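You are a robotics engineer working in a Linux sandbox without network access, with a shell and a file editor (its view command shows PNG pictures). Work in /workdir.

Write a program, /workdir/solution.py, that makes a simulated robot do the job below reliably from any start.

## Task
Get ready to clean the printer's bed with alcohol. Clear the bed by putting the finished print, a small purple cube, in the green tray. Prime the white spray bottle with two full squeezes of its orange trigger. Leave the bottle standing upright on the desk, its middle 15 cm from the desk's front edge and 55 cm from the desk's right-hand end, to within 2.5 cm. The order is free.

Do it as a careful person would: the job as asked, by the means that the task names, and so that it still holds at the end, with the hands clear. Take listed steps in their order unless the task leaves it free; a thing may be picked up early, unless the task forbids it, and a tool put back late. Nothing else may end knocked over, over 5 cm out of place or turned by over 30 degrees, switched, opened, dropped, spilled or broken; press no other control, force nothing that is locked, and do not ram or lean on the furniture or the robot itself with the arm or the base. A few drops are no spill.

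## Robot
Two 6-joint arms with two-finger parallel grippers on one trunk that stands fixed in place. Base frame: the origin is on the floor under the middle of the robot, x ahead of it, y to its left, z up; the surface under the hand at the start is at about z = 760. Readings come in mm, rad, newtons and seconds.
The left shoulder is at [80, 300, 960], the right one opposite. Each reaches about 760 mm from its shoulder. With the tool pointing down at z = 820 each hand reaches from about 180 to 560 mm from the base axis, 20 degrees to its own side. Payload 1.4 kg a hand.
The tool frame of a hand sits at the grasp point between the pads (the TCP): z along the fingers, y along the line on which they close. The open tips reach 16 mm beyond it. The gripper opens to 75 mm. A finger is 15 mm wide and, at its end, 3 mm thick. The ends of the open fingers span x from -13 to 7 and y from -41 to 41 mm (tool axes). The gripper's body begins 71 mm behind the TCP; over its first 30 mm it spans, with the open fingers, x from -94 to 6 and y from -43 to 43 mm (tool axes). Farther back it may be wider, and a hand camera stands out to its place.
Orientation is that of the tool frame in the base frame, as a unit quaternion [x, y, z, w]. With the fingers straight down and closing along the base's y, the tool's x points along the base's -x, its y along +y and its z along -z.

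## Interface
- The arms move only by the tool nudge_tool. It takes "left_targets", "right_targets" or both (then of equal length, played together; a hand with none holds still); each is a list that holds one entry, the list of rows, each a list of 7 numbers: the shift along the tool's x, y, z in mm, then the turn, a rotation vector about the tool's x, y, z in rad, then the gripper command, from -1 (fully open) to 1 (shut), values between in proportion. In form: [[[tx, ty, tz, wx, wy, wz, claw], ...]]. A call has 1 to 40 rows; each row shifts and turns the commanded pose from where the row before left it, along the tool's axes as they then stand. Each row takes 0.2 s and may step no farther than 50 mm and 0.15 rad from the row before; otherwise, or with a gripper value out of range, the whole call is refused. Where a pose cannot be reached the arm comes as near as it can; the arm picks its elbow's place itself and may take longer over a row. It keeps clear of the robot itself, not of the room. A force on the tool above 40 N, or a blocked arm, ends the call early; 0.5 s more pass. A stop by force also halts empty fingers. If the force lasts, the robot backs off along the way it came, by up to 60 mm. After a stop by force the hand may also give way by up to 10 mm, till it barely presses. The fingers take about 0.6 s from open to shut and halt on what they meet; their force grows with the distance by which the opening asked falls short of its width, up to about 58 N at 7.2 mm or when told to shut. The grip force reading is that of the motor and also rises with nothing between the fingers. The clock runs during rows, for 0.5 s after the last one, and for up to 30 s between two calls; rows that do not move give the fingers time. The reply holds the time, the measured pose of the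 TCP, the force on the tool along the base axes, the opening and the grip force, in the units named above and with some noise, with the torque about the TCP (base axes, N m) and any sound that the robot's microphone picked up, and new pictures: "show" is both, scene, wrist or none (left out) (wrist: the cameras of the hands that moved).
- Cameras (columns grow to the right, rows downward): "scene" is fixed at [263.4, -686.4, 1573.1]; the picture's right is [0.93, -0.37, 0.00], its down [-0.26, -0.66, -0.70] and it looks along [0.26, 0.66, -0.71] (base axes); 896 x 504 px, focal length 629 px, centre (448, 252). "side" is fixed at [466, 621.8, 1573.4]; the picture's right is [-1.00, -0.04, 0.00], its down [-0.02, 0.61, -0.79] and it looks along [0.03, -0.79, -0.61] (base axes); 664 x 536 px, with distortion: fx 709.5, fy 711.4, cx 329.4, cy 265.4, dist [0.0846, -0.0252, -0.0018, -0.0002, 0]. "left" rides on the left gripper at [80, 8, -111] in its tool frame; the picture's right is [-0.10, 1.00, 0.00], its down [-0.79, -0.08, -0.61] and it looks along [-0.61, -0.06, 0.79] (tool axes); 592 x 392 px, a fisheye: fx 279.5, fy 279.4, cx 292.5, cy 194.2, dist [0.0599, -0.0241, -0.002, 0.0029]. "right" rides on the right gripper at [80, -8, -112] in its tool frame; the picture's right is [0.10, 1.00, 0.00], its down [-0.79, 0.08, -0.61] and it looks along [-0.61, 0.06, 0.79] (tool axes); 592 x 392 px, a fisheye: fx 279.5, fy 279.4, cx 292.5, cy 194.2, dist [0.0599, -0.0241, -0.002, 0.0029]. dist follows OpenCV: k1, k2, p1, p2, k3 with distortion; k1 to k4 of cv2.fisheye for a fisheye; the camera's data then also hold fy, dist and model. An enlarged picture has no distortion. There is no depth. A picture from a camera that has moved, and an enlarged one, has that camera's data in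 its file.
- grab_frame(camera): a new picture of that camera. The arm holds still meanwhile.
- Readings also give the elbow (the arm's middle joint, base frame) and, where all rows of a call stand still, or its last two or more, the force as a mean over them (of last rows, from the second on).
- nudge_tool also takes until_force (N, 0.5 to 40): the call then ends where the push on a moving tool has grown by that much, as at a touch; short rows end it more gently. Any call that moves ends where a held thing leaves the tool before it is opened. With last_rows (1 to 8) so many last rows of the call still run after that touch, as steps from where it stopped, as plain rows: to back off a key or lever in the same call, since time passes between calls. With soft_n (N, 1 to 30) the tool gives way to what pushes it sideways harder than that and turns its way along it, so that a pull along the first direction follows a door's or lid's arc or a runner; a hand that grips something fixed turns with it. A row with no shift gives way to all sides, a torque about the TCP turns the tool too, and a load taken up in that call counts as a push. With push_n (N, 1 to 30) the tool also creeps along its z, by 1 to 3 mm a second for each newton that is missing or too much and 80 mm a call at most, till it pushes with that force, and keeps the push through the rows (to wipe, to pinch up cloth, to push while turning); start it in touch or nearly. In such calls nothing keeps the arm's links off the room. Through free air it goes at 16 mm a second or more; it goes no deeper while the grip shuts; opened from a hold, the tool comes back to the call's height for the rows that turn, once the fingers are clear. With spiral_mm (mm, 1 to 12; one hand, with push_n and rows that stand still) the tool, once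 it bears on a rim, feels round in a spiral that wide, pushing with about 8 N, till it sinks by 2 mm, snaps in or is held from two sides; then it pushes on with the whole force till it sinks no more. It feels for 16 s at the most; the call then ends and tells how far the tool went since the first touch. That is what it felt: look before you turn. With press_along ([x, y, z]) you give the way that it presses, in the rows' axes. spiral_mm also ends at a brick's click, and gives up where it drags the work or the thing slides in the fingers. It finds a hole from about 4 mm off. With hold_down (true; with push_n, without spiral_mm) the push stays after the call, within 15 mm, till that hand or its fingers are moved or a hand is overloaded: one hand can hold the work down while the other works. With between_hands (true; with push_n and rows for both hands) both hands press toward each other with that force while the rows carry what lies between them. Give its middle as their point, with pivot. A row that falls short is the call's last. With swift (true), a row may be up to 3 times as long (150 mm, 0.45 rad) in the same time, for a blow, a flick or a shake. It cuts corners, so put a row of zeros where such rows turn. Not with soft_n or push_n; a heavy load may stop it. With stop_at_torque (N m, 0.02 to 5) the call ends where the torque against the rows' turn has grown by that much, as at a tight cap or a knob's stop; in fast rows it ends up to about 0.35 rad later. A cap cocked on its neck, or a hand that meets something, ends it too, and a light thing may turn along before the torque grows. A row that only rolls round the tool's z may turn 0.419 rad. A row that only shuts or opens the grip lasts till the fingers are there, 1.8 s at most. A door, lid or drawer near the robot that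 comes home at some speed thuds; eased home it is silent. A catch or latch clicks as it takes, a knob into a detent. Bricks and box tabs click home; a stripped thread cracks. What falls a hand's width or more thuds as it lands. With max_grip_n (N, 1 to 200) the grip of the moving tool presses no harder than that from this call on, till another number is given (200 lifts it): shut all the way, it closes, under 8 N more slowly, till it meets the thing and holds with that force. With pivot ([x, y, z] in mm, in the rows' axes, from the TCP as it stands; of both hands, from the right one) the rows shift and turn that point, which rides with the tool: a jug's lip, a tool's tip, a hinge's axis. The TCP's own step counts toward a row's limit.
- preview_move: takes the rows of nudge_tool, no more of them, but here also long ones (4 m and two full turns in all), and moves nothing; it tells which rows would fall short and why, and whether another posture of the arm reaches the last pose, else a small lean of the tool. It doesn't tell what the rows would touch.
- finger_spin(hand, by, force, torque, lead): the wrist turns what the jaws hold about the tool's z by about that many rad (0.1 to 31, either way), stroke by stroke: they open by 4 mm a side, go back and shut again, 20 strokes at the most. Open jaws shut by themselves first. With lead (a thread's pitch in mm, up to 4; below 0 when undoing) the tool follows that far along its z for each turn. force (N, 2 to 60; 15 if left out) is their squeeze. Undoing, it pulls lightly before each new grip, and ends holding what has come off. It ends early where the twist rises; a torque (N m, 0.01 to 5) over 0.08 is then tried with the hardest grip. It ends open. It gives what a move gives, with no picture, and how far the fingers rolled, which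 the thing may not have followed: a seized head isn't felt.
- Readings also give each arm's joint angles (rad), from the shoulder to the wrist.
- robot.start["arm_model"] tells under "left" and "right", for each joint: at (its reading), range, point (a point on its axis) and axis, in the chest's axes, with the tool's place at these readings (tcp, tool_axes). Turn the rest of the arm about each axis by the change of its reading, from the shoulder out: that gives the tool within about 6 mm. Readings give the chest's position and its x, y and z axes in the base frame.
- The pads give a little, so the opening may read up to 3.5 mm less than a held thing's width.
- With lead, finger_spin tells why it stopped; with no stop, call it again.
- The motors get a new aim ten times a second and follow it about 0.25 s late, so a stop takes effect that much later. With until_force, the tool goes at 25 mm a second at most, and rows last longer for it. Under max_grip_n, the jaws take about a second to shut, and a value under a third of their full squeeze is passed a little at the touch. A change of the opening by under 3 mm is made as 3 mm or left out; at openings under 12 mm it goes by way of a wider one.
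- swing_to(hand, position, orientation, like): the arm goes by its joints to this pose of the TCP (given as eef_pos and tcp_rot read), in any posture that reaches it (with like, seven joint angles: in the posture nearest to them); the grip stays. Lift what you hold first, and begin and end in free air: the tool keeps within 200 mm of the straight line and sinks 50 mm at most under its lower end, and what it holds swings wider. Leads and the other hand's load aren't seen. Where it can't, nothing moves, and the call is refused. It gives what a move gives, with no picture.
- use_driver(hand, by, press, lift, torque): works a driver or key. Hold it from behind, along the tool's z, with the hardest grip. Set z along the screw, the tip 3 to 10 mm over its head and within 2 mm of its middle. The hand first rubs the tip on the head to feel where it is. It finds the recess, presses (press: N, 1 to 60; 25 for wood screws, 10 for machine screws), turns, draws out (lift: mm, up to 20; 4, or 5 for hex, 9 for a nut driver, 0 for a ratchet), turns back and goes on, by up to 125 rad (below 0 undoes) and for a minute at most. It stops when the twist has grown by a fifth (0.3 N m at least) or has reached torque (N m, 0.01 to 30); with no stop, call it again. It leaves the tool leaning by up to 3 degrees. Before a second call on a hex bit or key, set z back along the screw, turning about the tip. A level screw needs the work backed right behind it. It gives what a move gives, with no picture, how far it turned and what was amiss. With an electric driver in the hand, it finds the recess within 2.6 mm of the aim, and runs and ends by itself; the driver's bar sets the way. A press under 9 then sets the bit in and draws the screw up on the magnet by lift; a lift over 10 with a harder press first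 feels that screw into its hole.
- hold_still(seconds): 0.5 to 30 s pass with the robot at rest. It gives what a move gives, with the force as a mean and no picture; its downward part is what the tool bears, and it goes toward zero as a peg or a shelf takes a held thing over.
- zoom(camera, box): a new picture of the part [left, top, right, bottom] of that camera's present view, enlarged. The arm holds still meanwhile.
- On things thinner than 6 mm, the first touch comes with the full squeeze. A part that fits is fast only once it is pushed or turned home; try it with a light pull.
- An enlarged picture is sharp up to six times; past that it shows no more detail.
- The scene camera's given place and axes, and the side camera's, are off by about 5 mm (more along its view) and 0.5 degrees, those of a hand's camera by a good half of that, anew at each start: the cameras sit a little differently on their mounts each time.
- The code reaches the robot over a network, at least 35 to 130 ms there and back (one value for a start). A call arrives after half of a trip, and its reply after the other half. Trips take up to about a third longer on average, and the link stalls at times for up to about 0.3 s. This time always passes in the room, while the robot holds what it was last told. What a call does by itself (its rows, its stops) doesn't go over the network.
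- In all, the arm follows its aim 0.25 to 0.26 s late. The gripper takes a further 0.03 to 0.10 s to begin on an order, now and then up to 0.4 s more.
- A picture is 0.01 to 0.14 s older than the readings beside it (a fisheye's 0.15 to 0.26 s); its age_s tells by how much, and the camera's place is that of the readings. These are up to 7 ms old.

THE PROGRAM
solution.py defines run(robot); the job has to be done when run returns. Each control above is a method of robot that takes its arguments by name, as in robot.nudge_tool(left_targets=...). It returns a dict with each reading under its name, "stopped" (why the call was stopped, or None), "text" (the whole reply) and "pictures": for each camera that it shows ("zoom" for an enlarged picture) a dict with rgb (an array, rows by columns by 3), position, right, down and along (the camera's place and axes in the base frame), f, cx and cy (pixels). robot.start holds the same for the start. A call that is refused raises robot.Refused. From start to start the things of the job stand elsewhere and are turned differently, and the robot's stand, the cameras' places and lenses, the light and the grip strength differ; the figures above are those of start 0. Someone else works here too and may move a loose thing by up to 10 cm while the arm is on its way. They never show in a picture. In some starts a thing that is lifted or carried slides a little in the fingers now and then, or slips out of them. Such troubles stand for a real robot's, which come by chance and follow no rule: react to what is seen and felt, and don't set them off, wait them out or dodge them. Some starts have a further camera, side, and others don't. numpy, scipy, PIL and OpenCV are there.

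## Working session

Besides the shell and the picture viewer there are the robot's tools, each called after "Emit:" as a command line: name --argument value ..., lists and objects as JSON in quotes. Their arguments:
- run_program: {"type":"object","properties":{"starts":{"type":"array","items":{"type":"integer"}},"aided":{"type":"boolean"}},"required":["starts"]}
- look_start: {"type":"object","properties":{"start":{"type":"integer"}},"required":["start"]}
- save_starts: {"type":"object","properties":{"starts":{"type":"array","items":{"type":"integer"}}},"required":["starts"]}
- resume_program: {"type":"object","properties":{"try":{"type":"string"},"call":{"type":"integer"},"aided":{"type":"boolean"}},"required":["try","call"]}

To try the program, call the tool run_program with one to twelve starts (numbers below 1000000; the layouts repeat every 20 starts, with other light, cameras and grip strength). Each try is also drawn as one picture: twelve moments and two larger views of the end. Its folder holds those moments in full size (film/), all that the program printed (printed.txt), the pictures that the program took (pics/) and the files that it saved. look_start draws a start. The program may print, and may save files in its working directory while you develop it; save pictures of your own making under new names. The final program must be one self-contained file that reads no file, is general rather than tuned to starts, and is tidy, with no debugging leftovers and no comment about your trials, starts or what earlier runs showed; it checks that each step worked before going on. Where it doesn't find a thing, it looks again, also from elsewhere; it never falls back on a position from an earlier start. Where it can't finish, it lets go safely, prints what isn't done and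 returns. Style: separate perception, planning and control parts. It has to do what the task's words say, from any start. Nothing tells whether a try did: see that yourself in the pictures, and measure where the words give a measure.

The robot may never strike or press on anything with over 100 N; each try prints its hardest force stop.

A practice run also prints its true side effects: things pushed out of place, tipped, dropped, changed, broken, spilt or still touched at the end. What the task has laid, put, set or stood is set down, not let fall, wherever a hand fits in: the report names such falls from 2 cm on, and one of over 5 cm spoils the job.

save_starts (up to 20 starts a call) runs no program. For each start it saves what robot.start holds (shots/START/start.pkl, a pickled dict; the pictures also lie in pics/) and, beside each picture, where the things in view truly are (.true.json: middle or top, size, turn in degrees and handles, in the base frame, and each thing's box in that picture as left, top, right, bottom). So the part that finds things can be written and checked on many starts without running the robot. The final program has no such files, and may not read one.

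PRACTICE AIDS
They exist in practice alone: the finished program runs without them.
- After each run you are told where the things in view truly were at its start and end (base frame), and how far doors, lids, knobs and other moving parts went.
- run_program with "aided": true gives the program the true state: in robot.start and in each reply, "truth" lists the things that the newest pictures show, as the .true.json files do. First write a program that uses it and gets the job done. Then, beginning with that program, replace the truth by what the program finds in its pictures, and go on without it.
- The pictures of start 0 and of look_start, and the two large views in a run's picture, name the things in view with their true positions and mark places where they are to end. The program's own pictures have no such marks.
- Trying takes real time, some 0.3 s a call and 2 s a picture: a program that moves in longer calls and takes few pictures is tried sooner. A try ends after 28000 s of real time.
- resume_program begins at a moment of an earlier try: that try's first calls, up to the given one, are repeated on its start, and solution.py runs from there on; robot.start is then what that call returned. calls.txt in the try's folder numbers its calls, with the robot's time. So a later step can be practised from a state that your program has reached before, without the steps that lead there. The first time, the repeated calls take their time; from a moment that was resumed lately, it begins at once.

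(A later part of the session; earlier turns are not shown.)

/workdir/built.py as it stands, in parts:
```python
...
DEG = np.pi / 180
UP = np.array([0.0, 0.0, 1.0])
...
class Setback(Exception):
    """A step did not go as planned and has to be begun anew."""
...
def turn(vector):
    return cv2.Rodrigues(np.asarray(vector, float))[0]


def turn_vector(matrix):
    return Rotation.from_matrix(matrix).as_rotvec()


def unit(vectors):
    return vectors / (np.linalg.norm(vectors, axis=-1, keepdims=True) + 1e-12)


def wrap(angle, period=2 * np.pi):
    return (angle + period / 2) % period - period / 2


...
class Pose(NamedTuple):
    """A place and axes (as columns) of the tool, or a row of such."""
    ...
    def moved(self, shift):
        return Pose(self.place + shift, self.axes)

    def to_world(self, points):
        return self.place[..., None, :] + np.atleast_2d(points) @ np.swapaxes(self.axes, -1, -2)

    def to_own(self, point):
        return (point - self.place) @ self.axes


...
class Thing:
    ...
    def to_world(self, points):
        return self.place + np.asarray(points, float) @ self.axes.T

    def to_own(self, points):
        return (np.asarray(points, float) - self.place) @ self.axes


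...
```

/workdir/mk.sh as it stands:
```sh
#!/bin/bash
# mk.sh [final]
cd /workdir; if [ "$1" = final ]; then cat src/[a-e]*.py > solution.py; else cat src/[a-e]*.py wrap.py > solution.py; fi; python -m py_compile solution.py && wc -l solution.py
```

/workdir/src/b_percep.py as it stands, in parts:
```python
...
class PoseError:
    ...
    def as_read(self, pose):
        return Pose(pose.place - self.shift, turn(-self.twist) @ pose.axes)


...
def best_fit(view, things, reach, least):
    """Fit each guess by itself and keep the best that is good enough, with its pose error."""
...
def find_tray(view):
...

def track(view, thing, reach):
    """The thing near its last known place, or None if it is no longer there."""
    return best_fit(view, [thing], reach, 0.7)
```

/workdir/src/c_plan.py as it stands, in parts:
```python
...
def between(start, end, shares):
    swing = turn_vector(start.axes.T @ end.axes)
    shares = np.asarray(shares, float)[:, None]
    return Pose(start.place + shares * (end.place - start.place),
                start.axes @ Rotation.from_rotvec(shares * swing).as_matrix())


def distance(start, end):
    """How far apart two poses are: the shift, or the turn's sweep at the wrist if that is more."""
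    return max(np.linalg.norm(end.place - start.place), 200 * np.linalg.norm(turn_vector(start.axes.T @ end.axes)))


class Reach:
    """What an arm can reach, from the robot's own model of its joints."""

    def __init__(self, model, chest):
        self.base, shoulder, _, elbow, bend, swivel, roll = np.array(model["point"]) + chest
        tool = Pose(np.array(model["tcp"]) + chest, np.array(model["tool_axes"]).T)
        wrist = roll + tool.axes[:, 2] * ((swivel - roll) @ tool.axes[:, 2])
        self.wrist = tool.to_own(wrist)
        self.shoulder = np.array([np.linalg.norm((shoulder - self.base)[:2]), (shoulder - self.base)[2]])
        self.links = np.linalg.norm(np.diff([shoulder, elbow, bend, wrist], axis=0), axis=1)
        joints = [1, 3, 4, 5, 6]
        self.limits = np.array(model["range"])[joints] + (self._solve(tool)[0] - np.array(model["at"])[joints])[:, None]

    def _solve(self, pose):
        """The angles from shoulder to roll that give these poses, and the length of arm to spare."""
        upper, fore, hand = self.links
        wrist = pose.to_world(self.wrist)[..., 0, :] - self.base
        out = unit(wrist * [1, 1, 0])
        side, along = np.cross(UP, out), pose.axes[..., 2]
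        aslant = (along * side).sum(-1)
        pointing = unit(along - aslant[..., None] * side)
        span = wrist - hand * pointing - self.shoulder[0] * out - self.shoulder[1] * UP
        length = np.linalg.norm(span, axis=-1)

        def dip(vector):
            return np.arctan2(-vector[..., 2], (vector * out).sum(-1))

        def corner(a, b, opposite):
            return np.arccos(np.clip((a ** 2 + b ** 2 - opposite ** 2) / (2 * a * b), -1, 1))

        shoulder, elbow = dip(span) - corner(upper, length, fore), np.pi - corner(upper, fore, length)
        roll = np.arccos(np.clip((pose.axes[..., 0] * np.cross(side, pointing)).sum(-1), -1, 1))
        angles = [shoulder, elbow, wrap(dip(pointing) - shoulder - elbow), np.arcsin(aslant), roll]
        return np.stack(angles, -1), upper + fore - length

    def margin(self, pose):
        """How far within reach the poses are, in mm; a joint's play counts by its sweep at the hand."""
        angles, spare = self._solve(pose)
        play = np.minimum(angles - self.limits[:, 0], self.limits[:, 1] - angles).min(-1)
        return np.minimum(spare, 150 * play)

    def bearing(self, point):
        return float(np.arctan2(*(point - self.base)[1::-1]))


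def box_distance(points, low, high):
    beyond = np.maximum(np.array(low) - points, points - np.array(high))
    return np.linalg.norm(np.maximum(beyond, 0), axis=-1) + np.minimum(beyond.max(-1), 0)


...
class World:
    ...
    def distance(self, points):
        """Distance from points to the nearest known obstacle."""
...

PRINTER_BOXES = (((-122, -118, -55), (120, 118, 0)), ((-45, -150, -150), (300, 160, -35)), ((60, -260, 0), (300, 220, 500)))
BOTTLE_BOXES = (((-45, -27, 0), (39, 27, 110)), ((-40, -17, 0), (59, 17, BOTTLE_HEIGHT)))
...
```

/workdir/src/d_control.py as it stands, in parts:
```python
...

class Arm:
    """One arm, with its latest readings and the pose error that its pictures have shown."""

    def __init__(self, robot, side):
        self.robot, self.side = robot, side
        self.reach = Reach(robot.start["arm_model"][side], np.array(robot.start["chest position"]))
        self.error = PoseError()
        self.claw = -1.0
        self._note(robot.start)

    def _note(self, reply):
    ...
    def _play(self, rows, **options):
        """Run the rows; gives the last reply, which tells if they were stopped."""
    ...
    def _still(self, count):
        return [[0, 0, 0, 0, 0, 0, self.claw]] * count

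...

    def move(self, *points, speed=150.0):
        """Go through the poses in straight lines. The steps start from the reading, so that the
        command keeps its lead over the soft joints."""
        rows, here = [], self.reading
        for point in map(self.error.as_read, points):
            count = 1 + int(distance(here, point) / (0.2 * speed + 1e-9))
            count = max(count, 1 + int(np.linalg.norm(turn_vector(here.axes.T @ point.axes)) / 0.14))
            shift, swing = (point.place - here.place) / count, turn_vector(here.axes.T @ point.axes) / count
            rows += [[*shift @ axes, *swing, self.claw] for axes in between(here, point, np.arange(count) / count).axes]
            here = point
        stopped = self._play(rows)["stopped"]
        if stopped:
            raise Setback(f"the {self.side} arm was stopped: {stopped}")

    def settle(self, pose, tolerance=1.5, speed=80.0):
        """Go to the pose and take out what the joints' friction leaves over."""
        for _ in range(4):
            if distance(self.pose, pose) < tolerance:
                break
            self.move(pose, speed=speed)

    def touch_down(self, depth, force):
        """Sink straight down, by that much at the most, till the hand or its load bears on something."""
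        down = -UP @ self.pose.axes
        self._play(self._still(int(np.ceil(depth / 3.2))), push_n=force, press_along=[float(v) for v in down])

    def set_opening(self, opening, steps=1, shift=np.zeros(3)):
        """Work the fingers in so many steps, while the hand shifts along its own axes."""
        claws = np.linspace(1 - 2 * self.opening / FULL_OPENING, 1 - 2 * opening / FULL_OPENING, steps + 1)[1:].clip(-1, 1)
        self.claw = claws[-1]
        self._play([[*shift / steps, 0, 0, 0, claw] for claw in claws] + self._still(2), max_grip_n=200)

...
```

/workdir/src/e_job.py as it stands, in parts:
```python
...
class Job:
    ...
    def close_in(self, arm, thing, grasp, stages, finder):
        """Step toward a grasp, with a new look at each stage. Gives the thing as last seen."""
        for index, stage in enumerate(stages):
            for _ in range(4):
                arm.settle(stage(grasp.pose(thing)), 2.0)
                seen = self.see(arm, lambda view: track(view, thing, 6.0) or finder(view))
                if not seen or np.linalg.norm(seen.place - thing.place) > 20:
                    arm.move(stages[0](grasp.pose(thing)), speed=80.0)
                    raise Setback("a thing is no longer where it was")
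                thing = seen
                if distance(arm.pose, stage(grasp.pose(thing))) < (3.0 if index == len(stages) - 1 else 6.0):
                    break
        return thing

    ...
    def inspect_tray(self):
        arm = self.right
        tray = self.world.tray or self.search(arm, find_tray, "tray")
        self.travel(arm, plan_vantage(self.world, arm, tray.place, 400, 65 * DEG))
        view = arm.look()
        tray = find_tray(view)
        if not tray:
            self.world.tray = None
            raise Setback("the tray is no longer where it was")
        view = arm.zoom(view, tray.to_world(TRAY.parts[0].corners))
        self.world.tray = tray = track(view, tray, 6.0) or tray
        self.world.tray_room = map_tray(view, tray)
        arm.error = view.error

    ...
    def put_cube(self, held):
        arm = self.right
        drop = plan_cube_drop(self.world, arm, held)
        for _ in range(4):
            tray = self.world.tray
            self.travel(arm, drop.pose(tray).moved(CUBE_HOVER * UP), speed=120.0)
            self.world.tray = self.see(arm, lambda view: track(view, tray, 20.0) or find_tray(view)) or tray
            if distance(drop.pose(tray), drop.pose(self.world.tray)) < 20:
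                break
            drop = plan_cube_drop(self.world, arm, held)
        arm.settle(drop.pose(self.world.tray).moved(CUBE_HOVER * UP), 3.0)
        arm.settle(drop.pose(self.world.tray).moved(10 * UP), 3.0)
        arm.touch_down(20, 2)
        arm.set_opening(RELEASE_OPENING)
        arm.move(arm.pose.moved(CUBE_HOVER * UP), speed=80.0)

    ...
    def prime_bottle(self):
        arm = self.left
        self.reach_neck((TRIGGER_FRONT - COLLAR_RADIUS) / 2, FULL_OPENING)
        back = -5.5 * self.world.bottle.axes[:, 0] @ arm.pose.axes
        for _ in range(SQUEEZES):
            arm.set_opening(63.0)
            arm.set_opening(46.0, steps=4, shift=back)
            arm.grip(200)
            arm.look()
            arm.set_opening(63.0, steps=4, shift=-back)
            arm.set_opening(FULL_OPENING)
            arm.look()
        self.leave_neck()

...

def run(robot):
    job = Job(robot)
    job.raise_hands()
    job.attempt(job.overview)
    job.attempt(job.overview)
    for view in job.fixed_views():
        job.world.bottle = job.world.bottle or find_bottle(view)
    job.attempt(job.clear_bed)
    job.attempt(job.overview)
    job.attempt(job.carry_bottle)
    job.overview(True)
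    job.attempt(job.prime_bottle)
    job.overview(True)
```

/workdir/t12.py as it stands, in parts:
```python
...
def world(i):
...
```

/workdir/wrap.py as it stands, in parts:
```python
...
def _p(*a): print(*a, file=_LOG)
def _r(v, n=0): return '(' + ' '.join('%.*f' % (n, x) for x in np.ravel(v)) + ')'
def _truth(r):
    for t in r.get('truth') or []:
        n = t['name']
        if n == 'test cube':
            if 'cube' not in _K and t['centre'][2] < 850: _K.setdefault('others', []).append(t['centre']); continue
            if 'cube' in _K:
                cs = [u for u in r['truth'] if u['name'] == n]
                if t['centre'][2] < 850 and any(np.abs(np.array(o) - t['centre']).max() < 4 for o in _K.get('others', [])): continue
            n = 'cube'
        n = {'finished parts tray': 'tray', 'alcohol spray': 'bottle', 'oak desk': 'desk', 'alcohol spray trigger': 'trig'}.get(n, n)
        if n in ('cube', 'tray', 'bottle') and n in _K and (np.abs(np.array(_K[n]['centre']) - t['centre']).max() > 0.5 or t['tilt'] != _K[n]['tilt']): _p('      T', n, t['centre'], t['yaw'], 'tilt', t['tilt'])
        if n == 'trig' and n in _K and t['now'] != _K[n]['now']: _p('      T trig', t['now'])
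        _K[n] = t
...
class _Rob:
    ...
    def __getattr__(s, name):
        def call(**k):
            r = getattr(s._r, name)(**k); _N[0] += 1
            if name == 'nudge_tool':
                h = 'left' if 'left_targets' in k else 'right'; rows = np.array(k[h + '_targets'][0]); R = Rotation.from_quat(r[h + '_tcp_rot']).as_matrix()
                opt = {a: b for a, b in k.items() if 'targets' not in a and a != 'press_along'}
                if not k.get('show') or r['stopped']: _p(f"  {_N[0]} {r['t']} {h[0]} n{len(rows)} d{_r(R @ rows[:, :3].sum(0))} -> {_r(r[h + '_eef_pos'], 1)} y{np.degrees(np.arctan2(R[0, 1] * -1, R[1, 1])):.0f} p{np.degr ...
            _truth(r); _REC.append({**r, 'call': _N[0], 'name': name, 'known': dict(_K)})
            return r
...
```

View /workdir/pics/a.png

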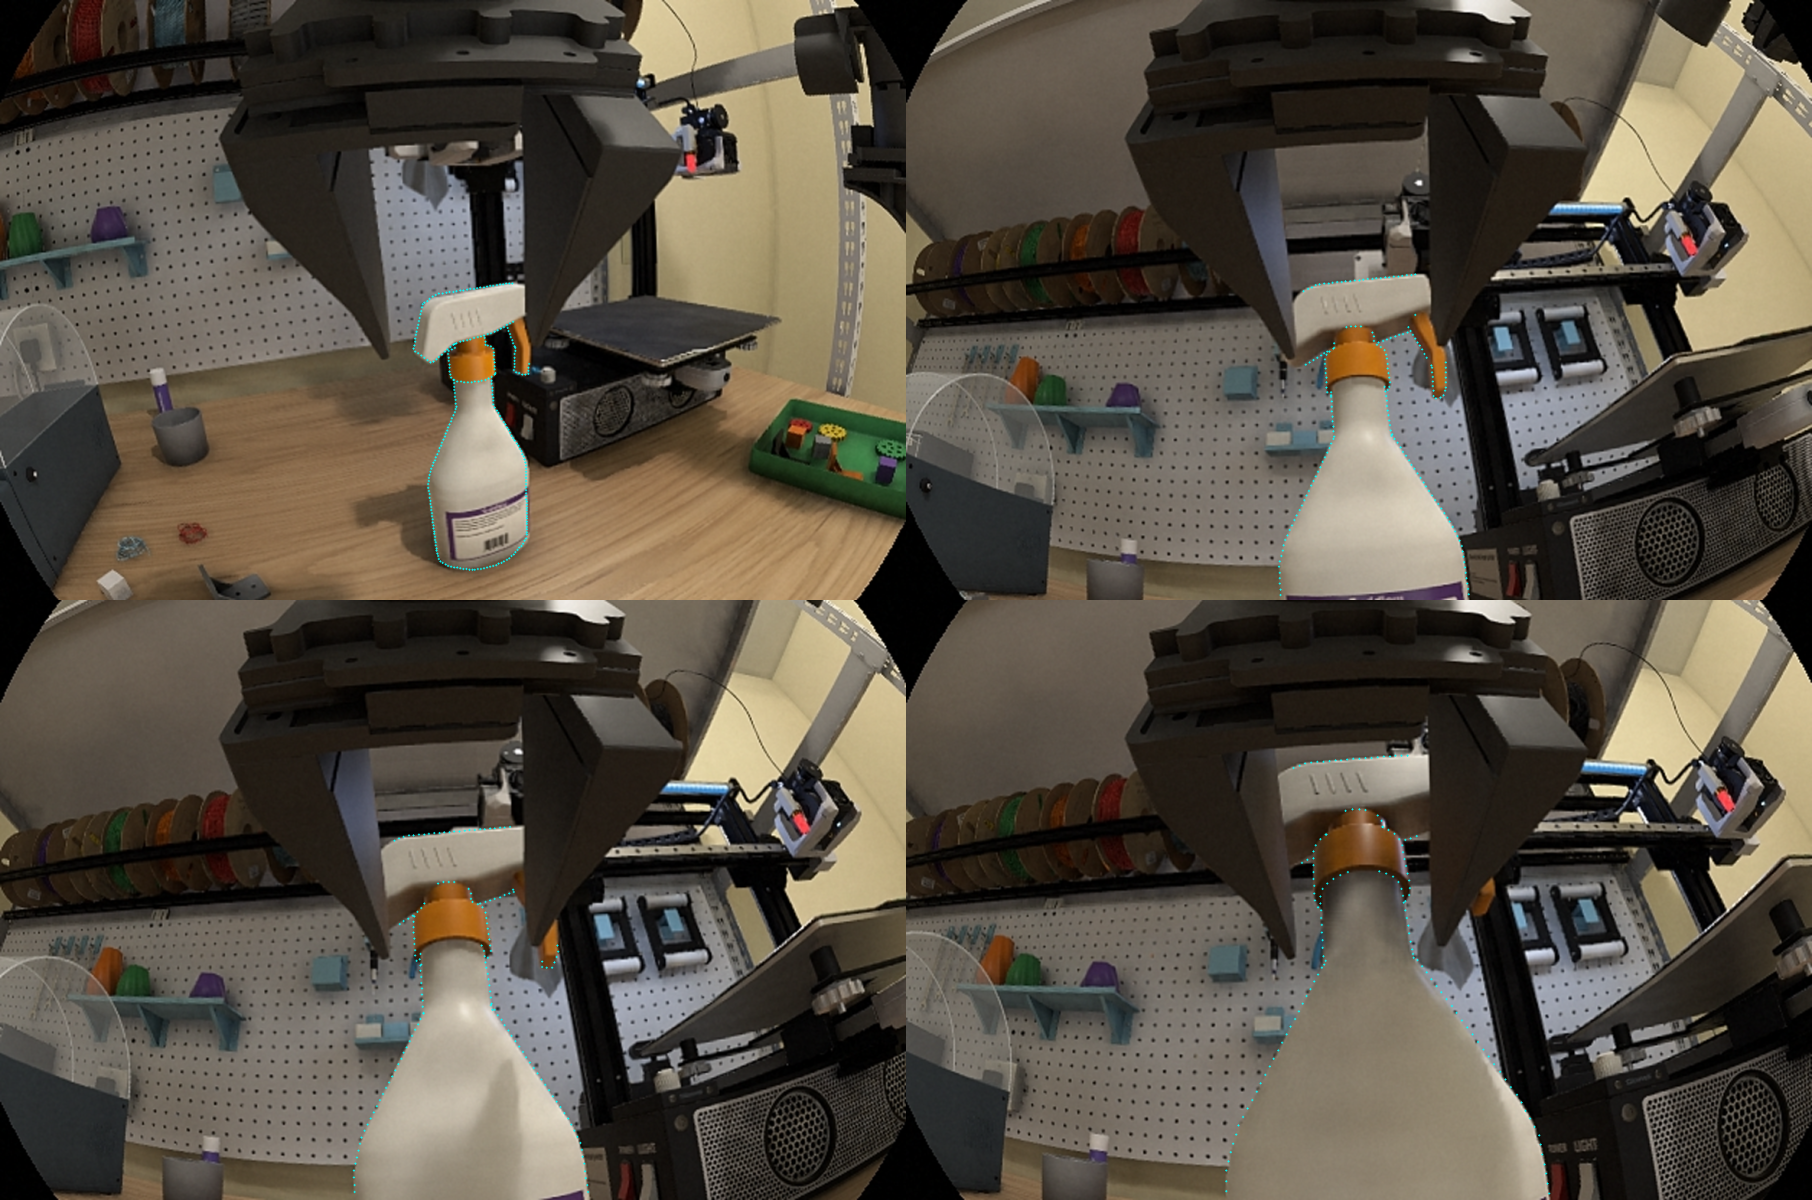

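```bash
cd /workdir; python - <<'E'
c=open('src/c_plan.py').read()
i=c.index('class Reach:'); j=c.index('def box_distance')
c=c[:i]+'''class Reach:
    """An arm's geometry, from the robot's own model of its joints."""

    def __init__(self, model, chest):
        self.base, shoulder, _, elbow, bend, swivel, roll = np.array(model["point"]) + chest
        tool = Pose(np.array(model["tcp"]) + chest, np.array(model["tool_axes"]).T)
        wrist = roll + tool.axes[:, 2] * ((swivel - roll) @ tool.axes[:, 2])
        self.wrist = tool.to_own(wrist)
        self.shoulder = np.array([np.linalg.norm((shoulder - self.base)[:2]), (shoulder - self.base)[2]])
        self.links = np.linalg.norm(np.diff([shoulder, elbow, bend, wrist], axis=0), axis=1)
        joints = [0, 1, 3, 4, 5, 6]
        self.limits = np.array(model["range"])[joints] + (self.angles(tool) - np.array(model["at"])[joints])[:, None]

    def _solve(self, pose):
        upper, fore, hand = self.links
        wrist = pose.to_world(self.wrist)[..., 0, :] - self.base
        out = unit(wrist * [1, 1, 0])
        side, along = np.cross(UP, out), pose.axes[..., 2]
        aslant = (along * side).sum(-1)
        pointing = unit(along - aslant[..., None] * side)
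        span = wrist - hand * pointing - self.shoulder[0] * out - self.shoulder[1] * UP
        length = np.linalg.norm(span, axis=-1)

        def dip(vector):
            return np.arctan2(-vector[..., 2], (vector * out).sum(-1))

        def corner(a, b, opposite):
            return np.arccos(np.clip((a ** 2 + b ** 2 - opposite ** 2) / (2 * a * b), -1, 1))

        shoulder, elbow = dip(span) - corner(upper, length, fore), np.pi - corner(upper, fore, length)
        hinge = (np.cross(side, pointing)[..., None] * pose.axes).sum(-2)
        angles = [np.arctan2(out[..., 1], out[..., 0]), shoulder, elbow, wrap(dip(pointing) - shoulder - elbow),
                  np.arcsin(aslant), np.arctan2(-hinge[..., 1], hinge[..., 0])]
        return np.stack(angles, -1), upper + fore - length

    def angles(self, pose):
        """The six joints' angles for these poses, counted from the arm's plane and the level."""
        return self._solve(pose)[0]

    def pose(self, angles):
        heading, dips = turn(angles[0] * UP), np.cumsum(angles[1:4])
        out, height = self.shoulder + [self.links @ np.cos(dips), -self.links @ np.sin(dips)]
        axes = heading @ turn([0, dips[-1] - np.pi / 2, 0]) * [-1, 1, -1] @ turn([-angles[4], 0, 0]) @ turn(angles[5] * UP)
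        return Pose(self.base + heading @ [out, 0, height] - axes @ self.wrist, axes)

    def margin(self, pose):
        """How far within reach the poses are, in mm; a joint's room counts by its sweep at the hand."""
        angles, spare = self._solve(pose)
        room = np.minimum(angles - self.limits[:, 0], self.limits[:, 1] - angles).min(-1)
        return np.minimum(spare, 150 * room)

    def bearing(self, point):
        return float(np.arctan2(*(point - self.base)[1::-1]))


'''+c[j:]
c=c.replace("((60, -260, 0), (300, 220, 500)))","((60, -260, 0), (300, 220, 500)),\n                 ((0, -260, 170), (300, 220, 500)))")
open('src/c_plan.py','w').write(c)

d=open('src/d_control.py').read()
d=d.replace('''class Arm:
    """One arm, with its latest readings and the pose error that its pictures have shown."""
''','''# Friction lets each joint rest this far behind its command, whichever way it last turned.
JOINT_PLAY = np.array([3.5, 14.0, 10.0, 8.0, 5.0, 5.0]) / 1000


class Arm:
    """One arm, with its latest readings and the pose error that its pictures have shown."""
''')
d=d.replace("        self.claw = -1.0\n","        self.claw, self.lead = -1.0, np.zeros(6)\n")
i=d.index('    def move('); j=d.index('    def settle(')
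d=d[:i]+'''    def _rows(self, poses, claws):
        """Rows through the poses. Each joint's command leads it by its play, so that it truly follows."""
        angles = self.reach.angles(self.reading)
        command, rows = self.reach.pose(angles + self.lead), []
        for pose, claw in zip(poses, claws):
            step = self.reach.angles(self.error.as_read(pose)) - angles
            step[(np.abs(step) < 0.002) & (step * self.lead <= 0)] = 0
            angles, self.lead = angles + step, np.where(step == 0, self.lead, JOINT_PLAY * np.sign(step))
            aim = self.reach.pose(angles + self.lead)
            rows.append([*command.to_own(aim.place), *turn_vector(command.axes.T @ aim.axes), claw])
            command = aim
        return rows

    def move(self, *points, speed=120.0):
        """Go through the poses in straight lines, at that speed in mm a second."""
        poses = []
        for start, end in zip((self.pose,) + points, points):
            count = 1 + int(distance(start, end) / min(0.2 * speed, 20))
            poses += map(Pose, *between(start, end, np.arange(1, count + 1) / count))
        stopped = self._play(self._rows(poses, [self.claw] * len(poses)))["stopped"]
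        if stopped:
            raise Setback(f"the {self.side} arm was stopped: {stopped}")

'''+d[j:]
d=d.replace('''        self._play([[*shift / steps, 0, 0, 0, claw] for claw in claws] + self._still(2), max_grip_n=200)''',
'''        poses = [self.pose.moved(shift * (step + 1) / steps) for step in range(steps)]
        self._play(self._rows(poses, claws) + self._still(2), max_grip_n=200)''').replace("while the hand shifts along its own axes","while the hand shifts")
d=d.replace('''        down = -UP @ self.pose.axes
''','''        self.move(self.pose.moved(-3 * UP))
        down = -UP @ self.pose.axes
''')
open('src/d_control.py','w').write(d)
e=open('src/e_job.py').read()
e=e.replace("back = -5.5 * self.world.bottle.axes[:, 0] @ arm.pose.axes","back = -5.5 * self.world.bottle.axes[:, 0]").replace("speed=150.0","speed=120.0")
open('src/e_job.py','w').write(e)
b=open('src/b_percep.py').read()
b=b.replace('''def track(view, thing, reach):
    """The thing near its last known place, or None if it is no longer there."""
    return best_fit(view, [thing], reach, 0.7)
''','''def track(view, thing, reach, finder):
    """The thing near its last known place; where it fits badly there, the finder may do better."""
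    before = view.error
    near = best_fit(view, [thing], reach, 0.4)
    if near and near.match > 0.75:
        return near
    fitted, view.error = view.error, before
    anew = finder(view)
    if anew and (not near or anew.match > near.match + 0.03):
        return anew
    view.error = fitted
    return near
''')
open('src/b_percep.py','w').write(b)
e=open('src/e_job.py').read()
e=e.replace("track(view, thing, 6.0) or finder(view)","track(view, thing, 6.0, finder)").replace("track(view, tray, 6.0) or tray","track(view, tray, 6.0, find_tray) or tray").replace("track(view, tray, 20.0) or find_tray(view)","track(view, tray, 20.0, find_tray)")
open('src/e_job.py','w').write(e)
w=open('wrap.py').read()
i=w.index("        if n == 'test cube':"); j=w.index("        n = {'finished")
w=w[:i]+'''        if n == 'test cube':
            if any(u['name'] == n and u['centre'][2] > 850 for u in r['truth']) and t['centre'][2] < 850 or t['centre'][1] > 300: continue
            if t['centre'][2] < 850:
                if 'tray' not in _K: continue
                o = (np.array(t['centre']) - _K['tray']['centre']) @ turn(_K['tray']['yaw'] * DEG * UP)
                if min(np.hypot(o[0] + 32.3, o[1] + 3.9), np.hypot(o[0] + 67.7, o[1] - 3)) < 6: continue
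            n = 'cube'
'''+w[j:]
w=w.replace("_r(R @ rows[:, :3].sum(0))} ->","_r(R @ rows[:, :3].sum(0))} ->")
w=w.replace("def run(robot):\n    try","""_move = Arm.move
def _mv(s, *pts, **k):
    _move(s, *pts, **k); _p('        miss', _r(s.pose.place - pts[-1].place, 1), _r(turn_vector(s.pose.axes @ pts[-1].axes.T) / DEG, 1))
Arm.move = _mv
def run(robot):
    try""")
open('wrap.py','w').write(w)
E
./mk.sh; cat > t15.py <<'E'
from dev import *
import tr
st=tr.start(0); r=Reach(st['arm_model']['left'],np.array(st['chest position'])); rng=np.random.default_rng(0)
for k in range(3):
    a=np.array([0,-1.1,1.4,1.2,0,0])+rng.normal(0,.3,6); print((r.angles(r.pose(a))-a).round(6))
print(r.limits.round(2))
E
python t15.py
```

```text
1305 solution.py
[-0.  0.  0. -0.  0. -0.]
[ 0.  0. -0. -0.  0.  0.]
[ 0.  0. -0. -0.  0. -0.]
[[-2.57  3.03]
 [-3.11  0.49]
 [-0.21  2.81]
 [-1.3   1.78]
 [-1.54  1.54]
 [-2.05  2.07]]
```

Emit:
run_program --starts '[0]' --aided true

```text
start 0: the program ran to its end; ended at 178 s after 115 calls; force stops 0; side effects: none; picture: runs/010_start0/film.png
truly, at the start (base frame, mm): test cube middle [661.0, -180.0, 918.0], turned 6.0 degrees; finished parts tray middle [531.0, -306.0, 775.0], turned -169.0 degrees; alcohol spray trigger middle [682.0, 42.0, 940.0], turned to -0.0 degrees (shut 0.0, open 20.0); alcohol spray middle [682.0, 73.0, 872.0], turned 90.0 degrees; oak desk middle [796.0, 395.0, 380.0], turned -90.0 degrees; printed gear middle [484.0, -363.0, 767.0], turned -129.0 degrees; printed bracket middle [514.0, -261.0, 782.0], turned -157.0 degrees; test cube middle [562.0, -296.0, 774.0], turned -152.0 degrees; printed gear middle [569.0, -356.0, 767.0], turned -149.0 degrees; printed bracket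 middle [579.0, -245.0, 782.0], turned -169.0 degrees; test cube middle [598.0, -296.0, 774.0], turned -169.0 degrees; printed gear middle [612.0, -344.0, 767.0], turned -169.0 degrees; front right levelling wheel middle [680.0, -285.0, 875.0], turned to -0.0 degrees (shut -1080.0, open 1080.0); printed bracket middle [695.0, 290.0, 778.0], turned -66.0 degrees; front left levelling wheel middle [680.0, -113.0, 875.0], turned to -0.0 degrees (shut -1080.0, open 1080.0); test cube middle [710.0, 408.0, 770.0], turned -39.0 degrees
truly, at the end (base frame, mm): test cube middle [470.0, -297.0, 774.0], turned 13.0 degrees; finished parts tray middle [534.0, -306.0, 775.0], turned -169.0 degrees; alcohol spray trigger middle [552.0, 1.0, 940.0], turned to -0.0 degrees (shut 0.0, open 20.0); alcohol spray middle [549.0, 31.0, 872.0], turned 94.0 degrees; oak desk middle [796.0, 395.0, 380.0], turned -90.0 degrees; printed bracket middle [517.0, -261.0, 782.0], turned -157.0 degrees; test cube middle [564.0, -296.0, 774.0], turned -152.0 degrees; printed gear middle [486.0, -363.0, 767.0], turned -129.0 degrees; printed bracket middle [581.0, -245.0, 782.0], turned -169.0 degrees; front right levelling wheel middle [680.0, -285.0, 875.0], turned to 0.0 degrees (shut -1080.0, open 1080.0); test cube middle [601.0, -296.0, 774.0], turned -169.0 degrees; printed gear middle [572.0, -356.0, 767.0], turned -149.0 degrees; front left levelling wheel middle [680.0, -113.0, 875.0], turned to 0.0 degrees (shut -1080.0, open 1080.0); printed gear middle [615.0, -344.0, 767.0], turned -169.0 degrees; build sheet middle [762.0, -199.0, 907.0], turned -90.0 degrees; print bed middle [765.0, -199.0, 896.0], slid to 110.0 (shut -50.0, open 110.0)
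truly, parts that move: alcohol spray trigger turns from 0 (shut) to 20 (open) degrees: -0 at the start, -0 to 20 on the way, -0 at the end; front right levelling wheel turns from -1080 (shut) to 1080 (open) degrees: -0 at the start, -0 to -0 on the way, 0 at the end; front left levelling wheel turns from -1080 (shut) to 1080 (open) degrees: -0 at the start, -0 to -0 on the way, 0 at the end; print bed slides from -50 (shut) to 110 (open) mm: 110 at the start, 110 to 110 on the way, 110 at the end; printer start button slides from 0 (shut) to 2 (open) mm: -0 at the start, -0 to -0 on the way, -0 at the end; menu knob turns from 0 (shut) to 280 (open) degrees: 0 at the start, 0 to 0 on the way, 0 at the end; rear left levelling wheel turns from -1080 (shut) to 1080 (open) degrees: -0 at the start, -0 to -0 on the way, 0 at the end; left hot end fan turns from 0 (shut) to 360 (open) degrees: 0 at the start, 0 to 0 on the way, 0 at the end
```

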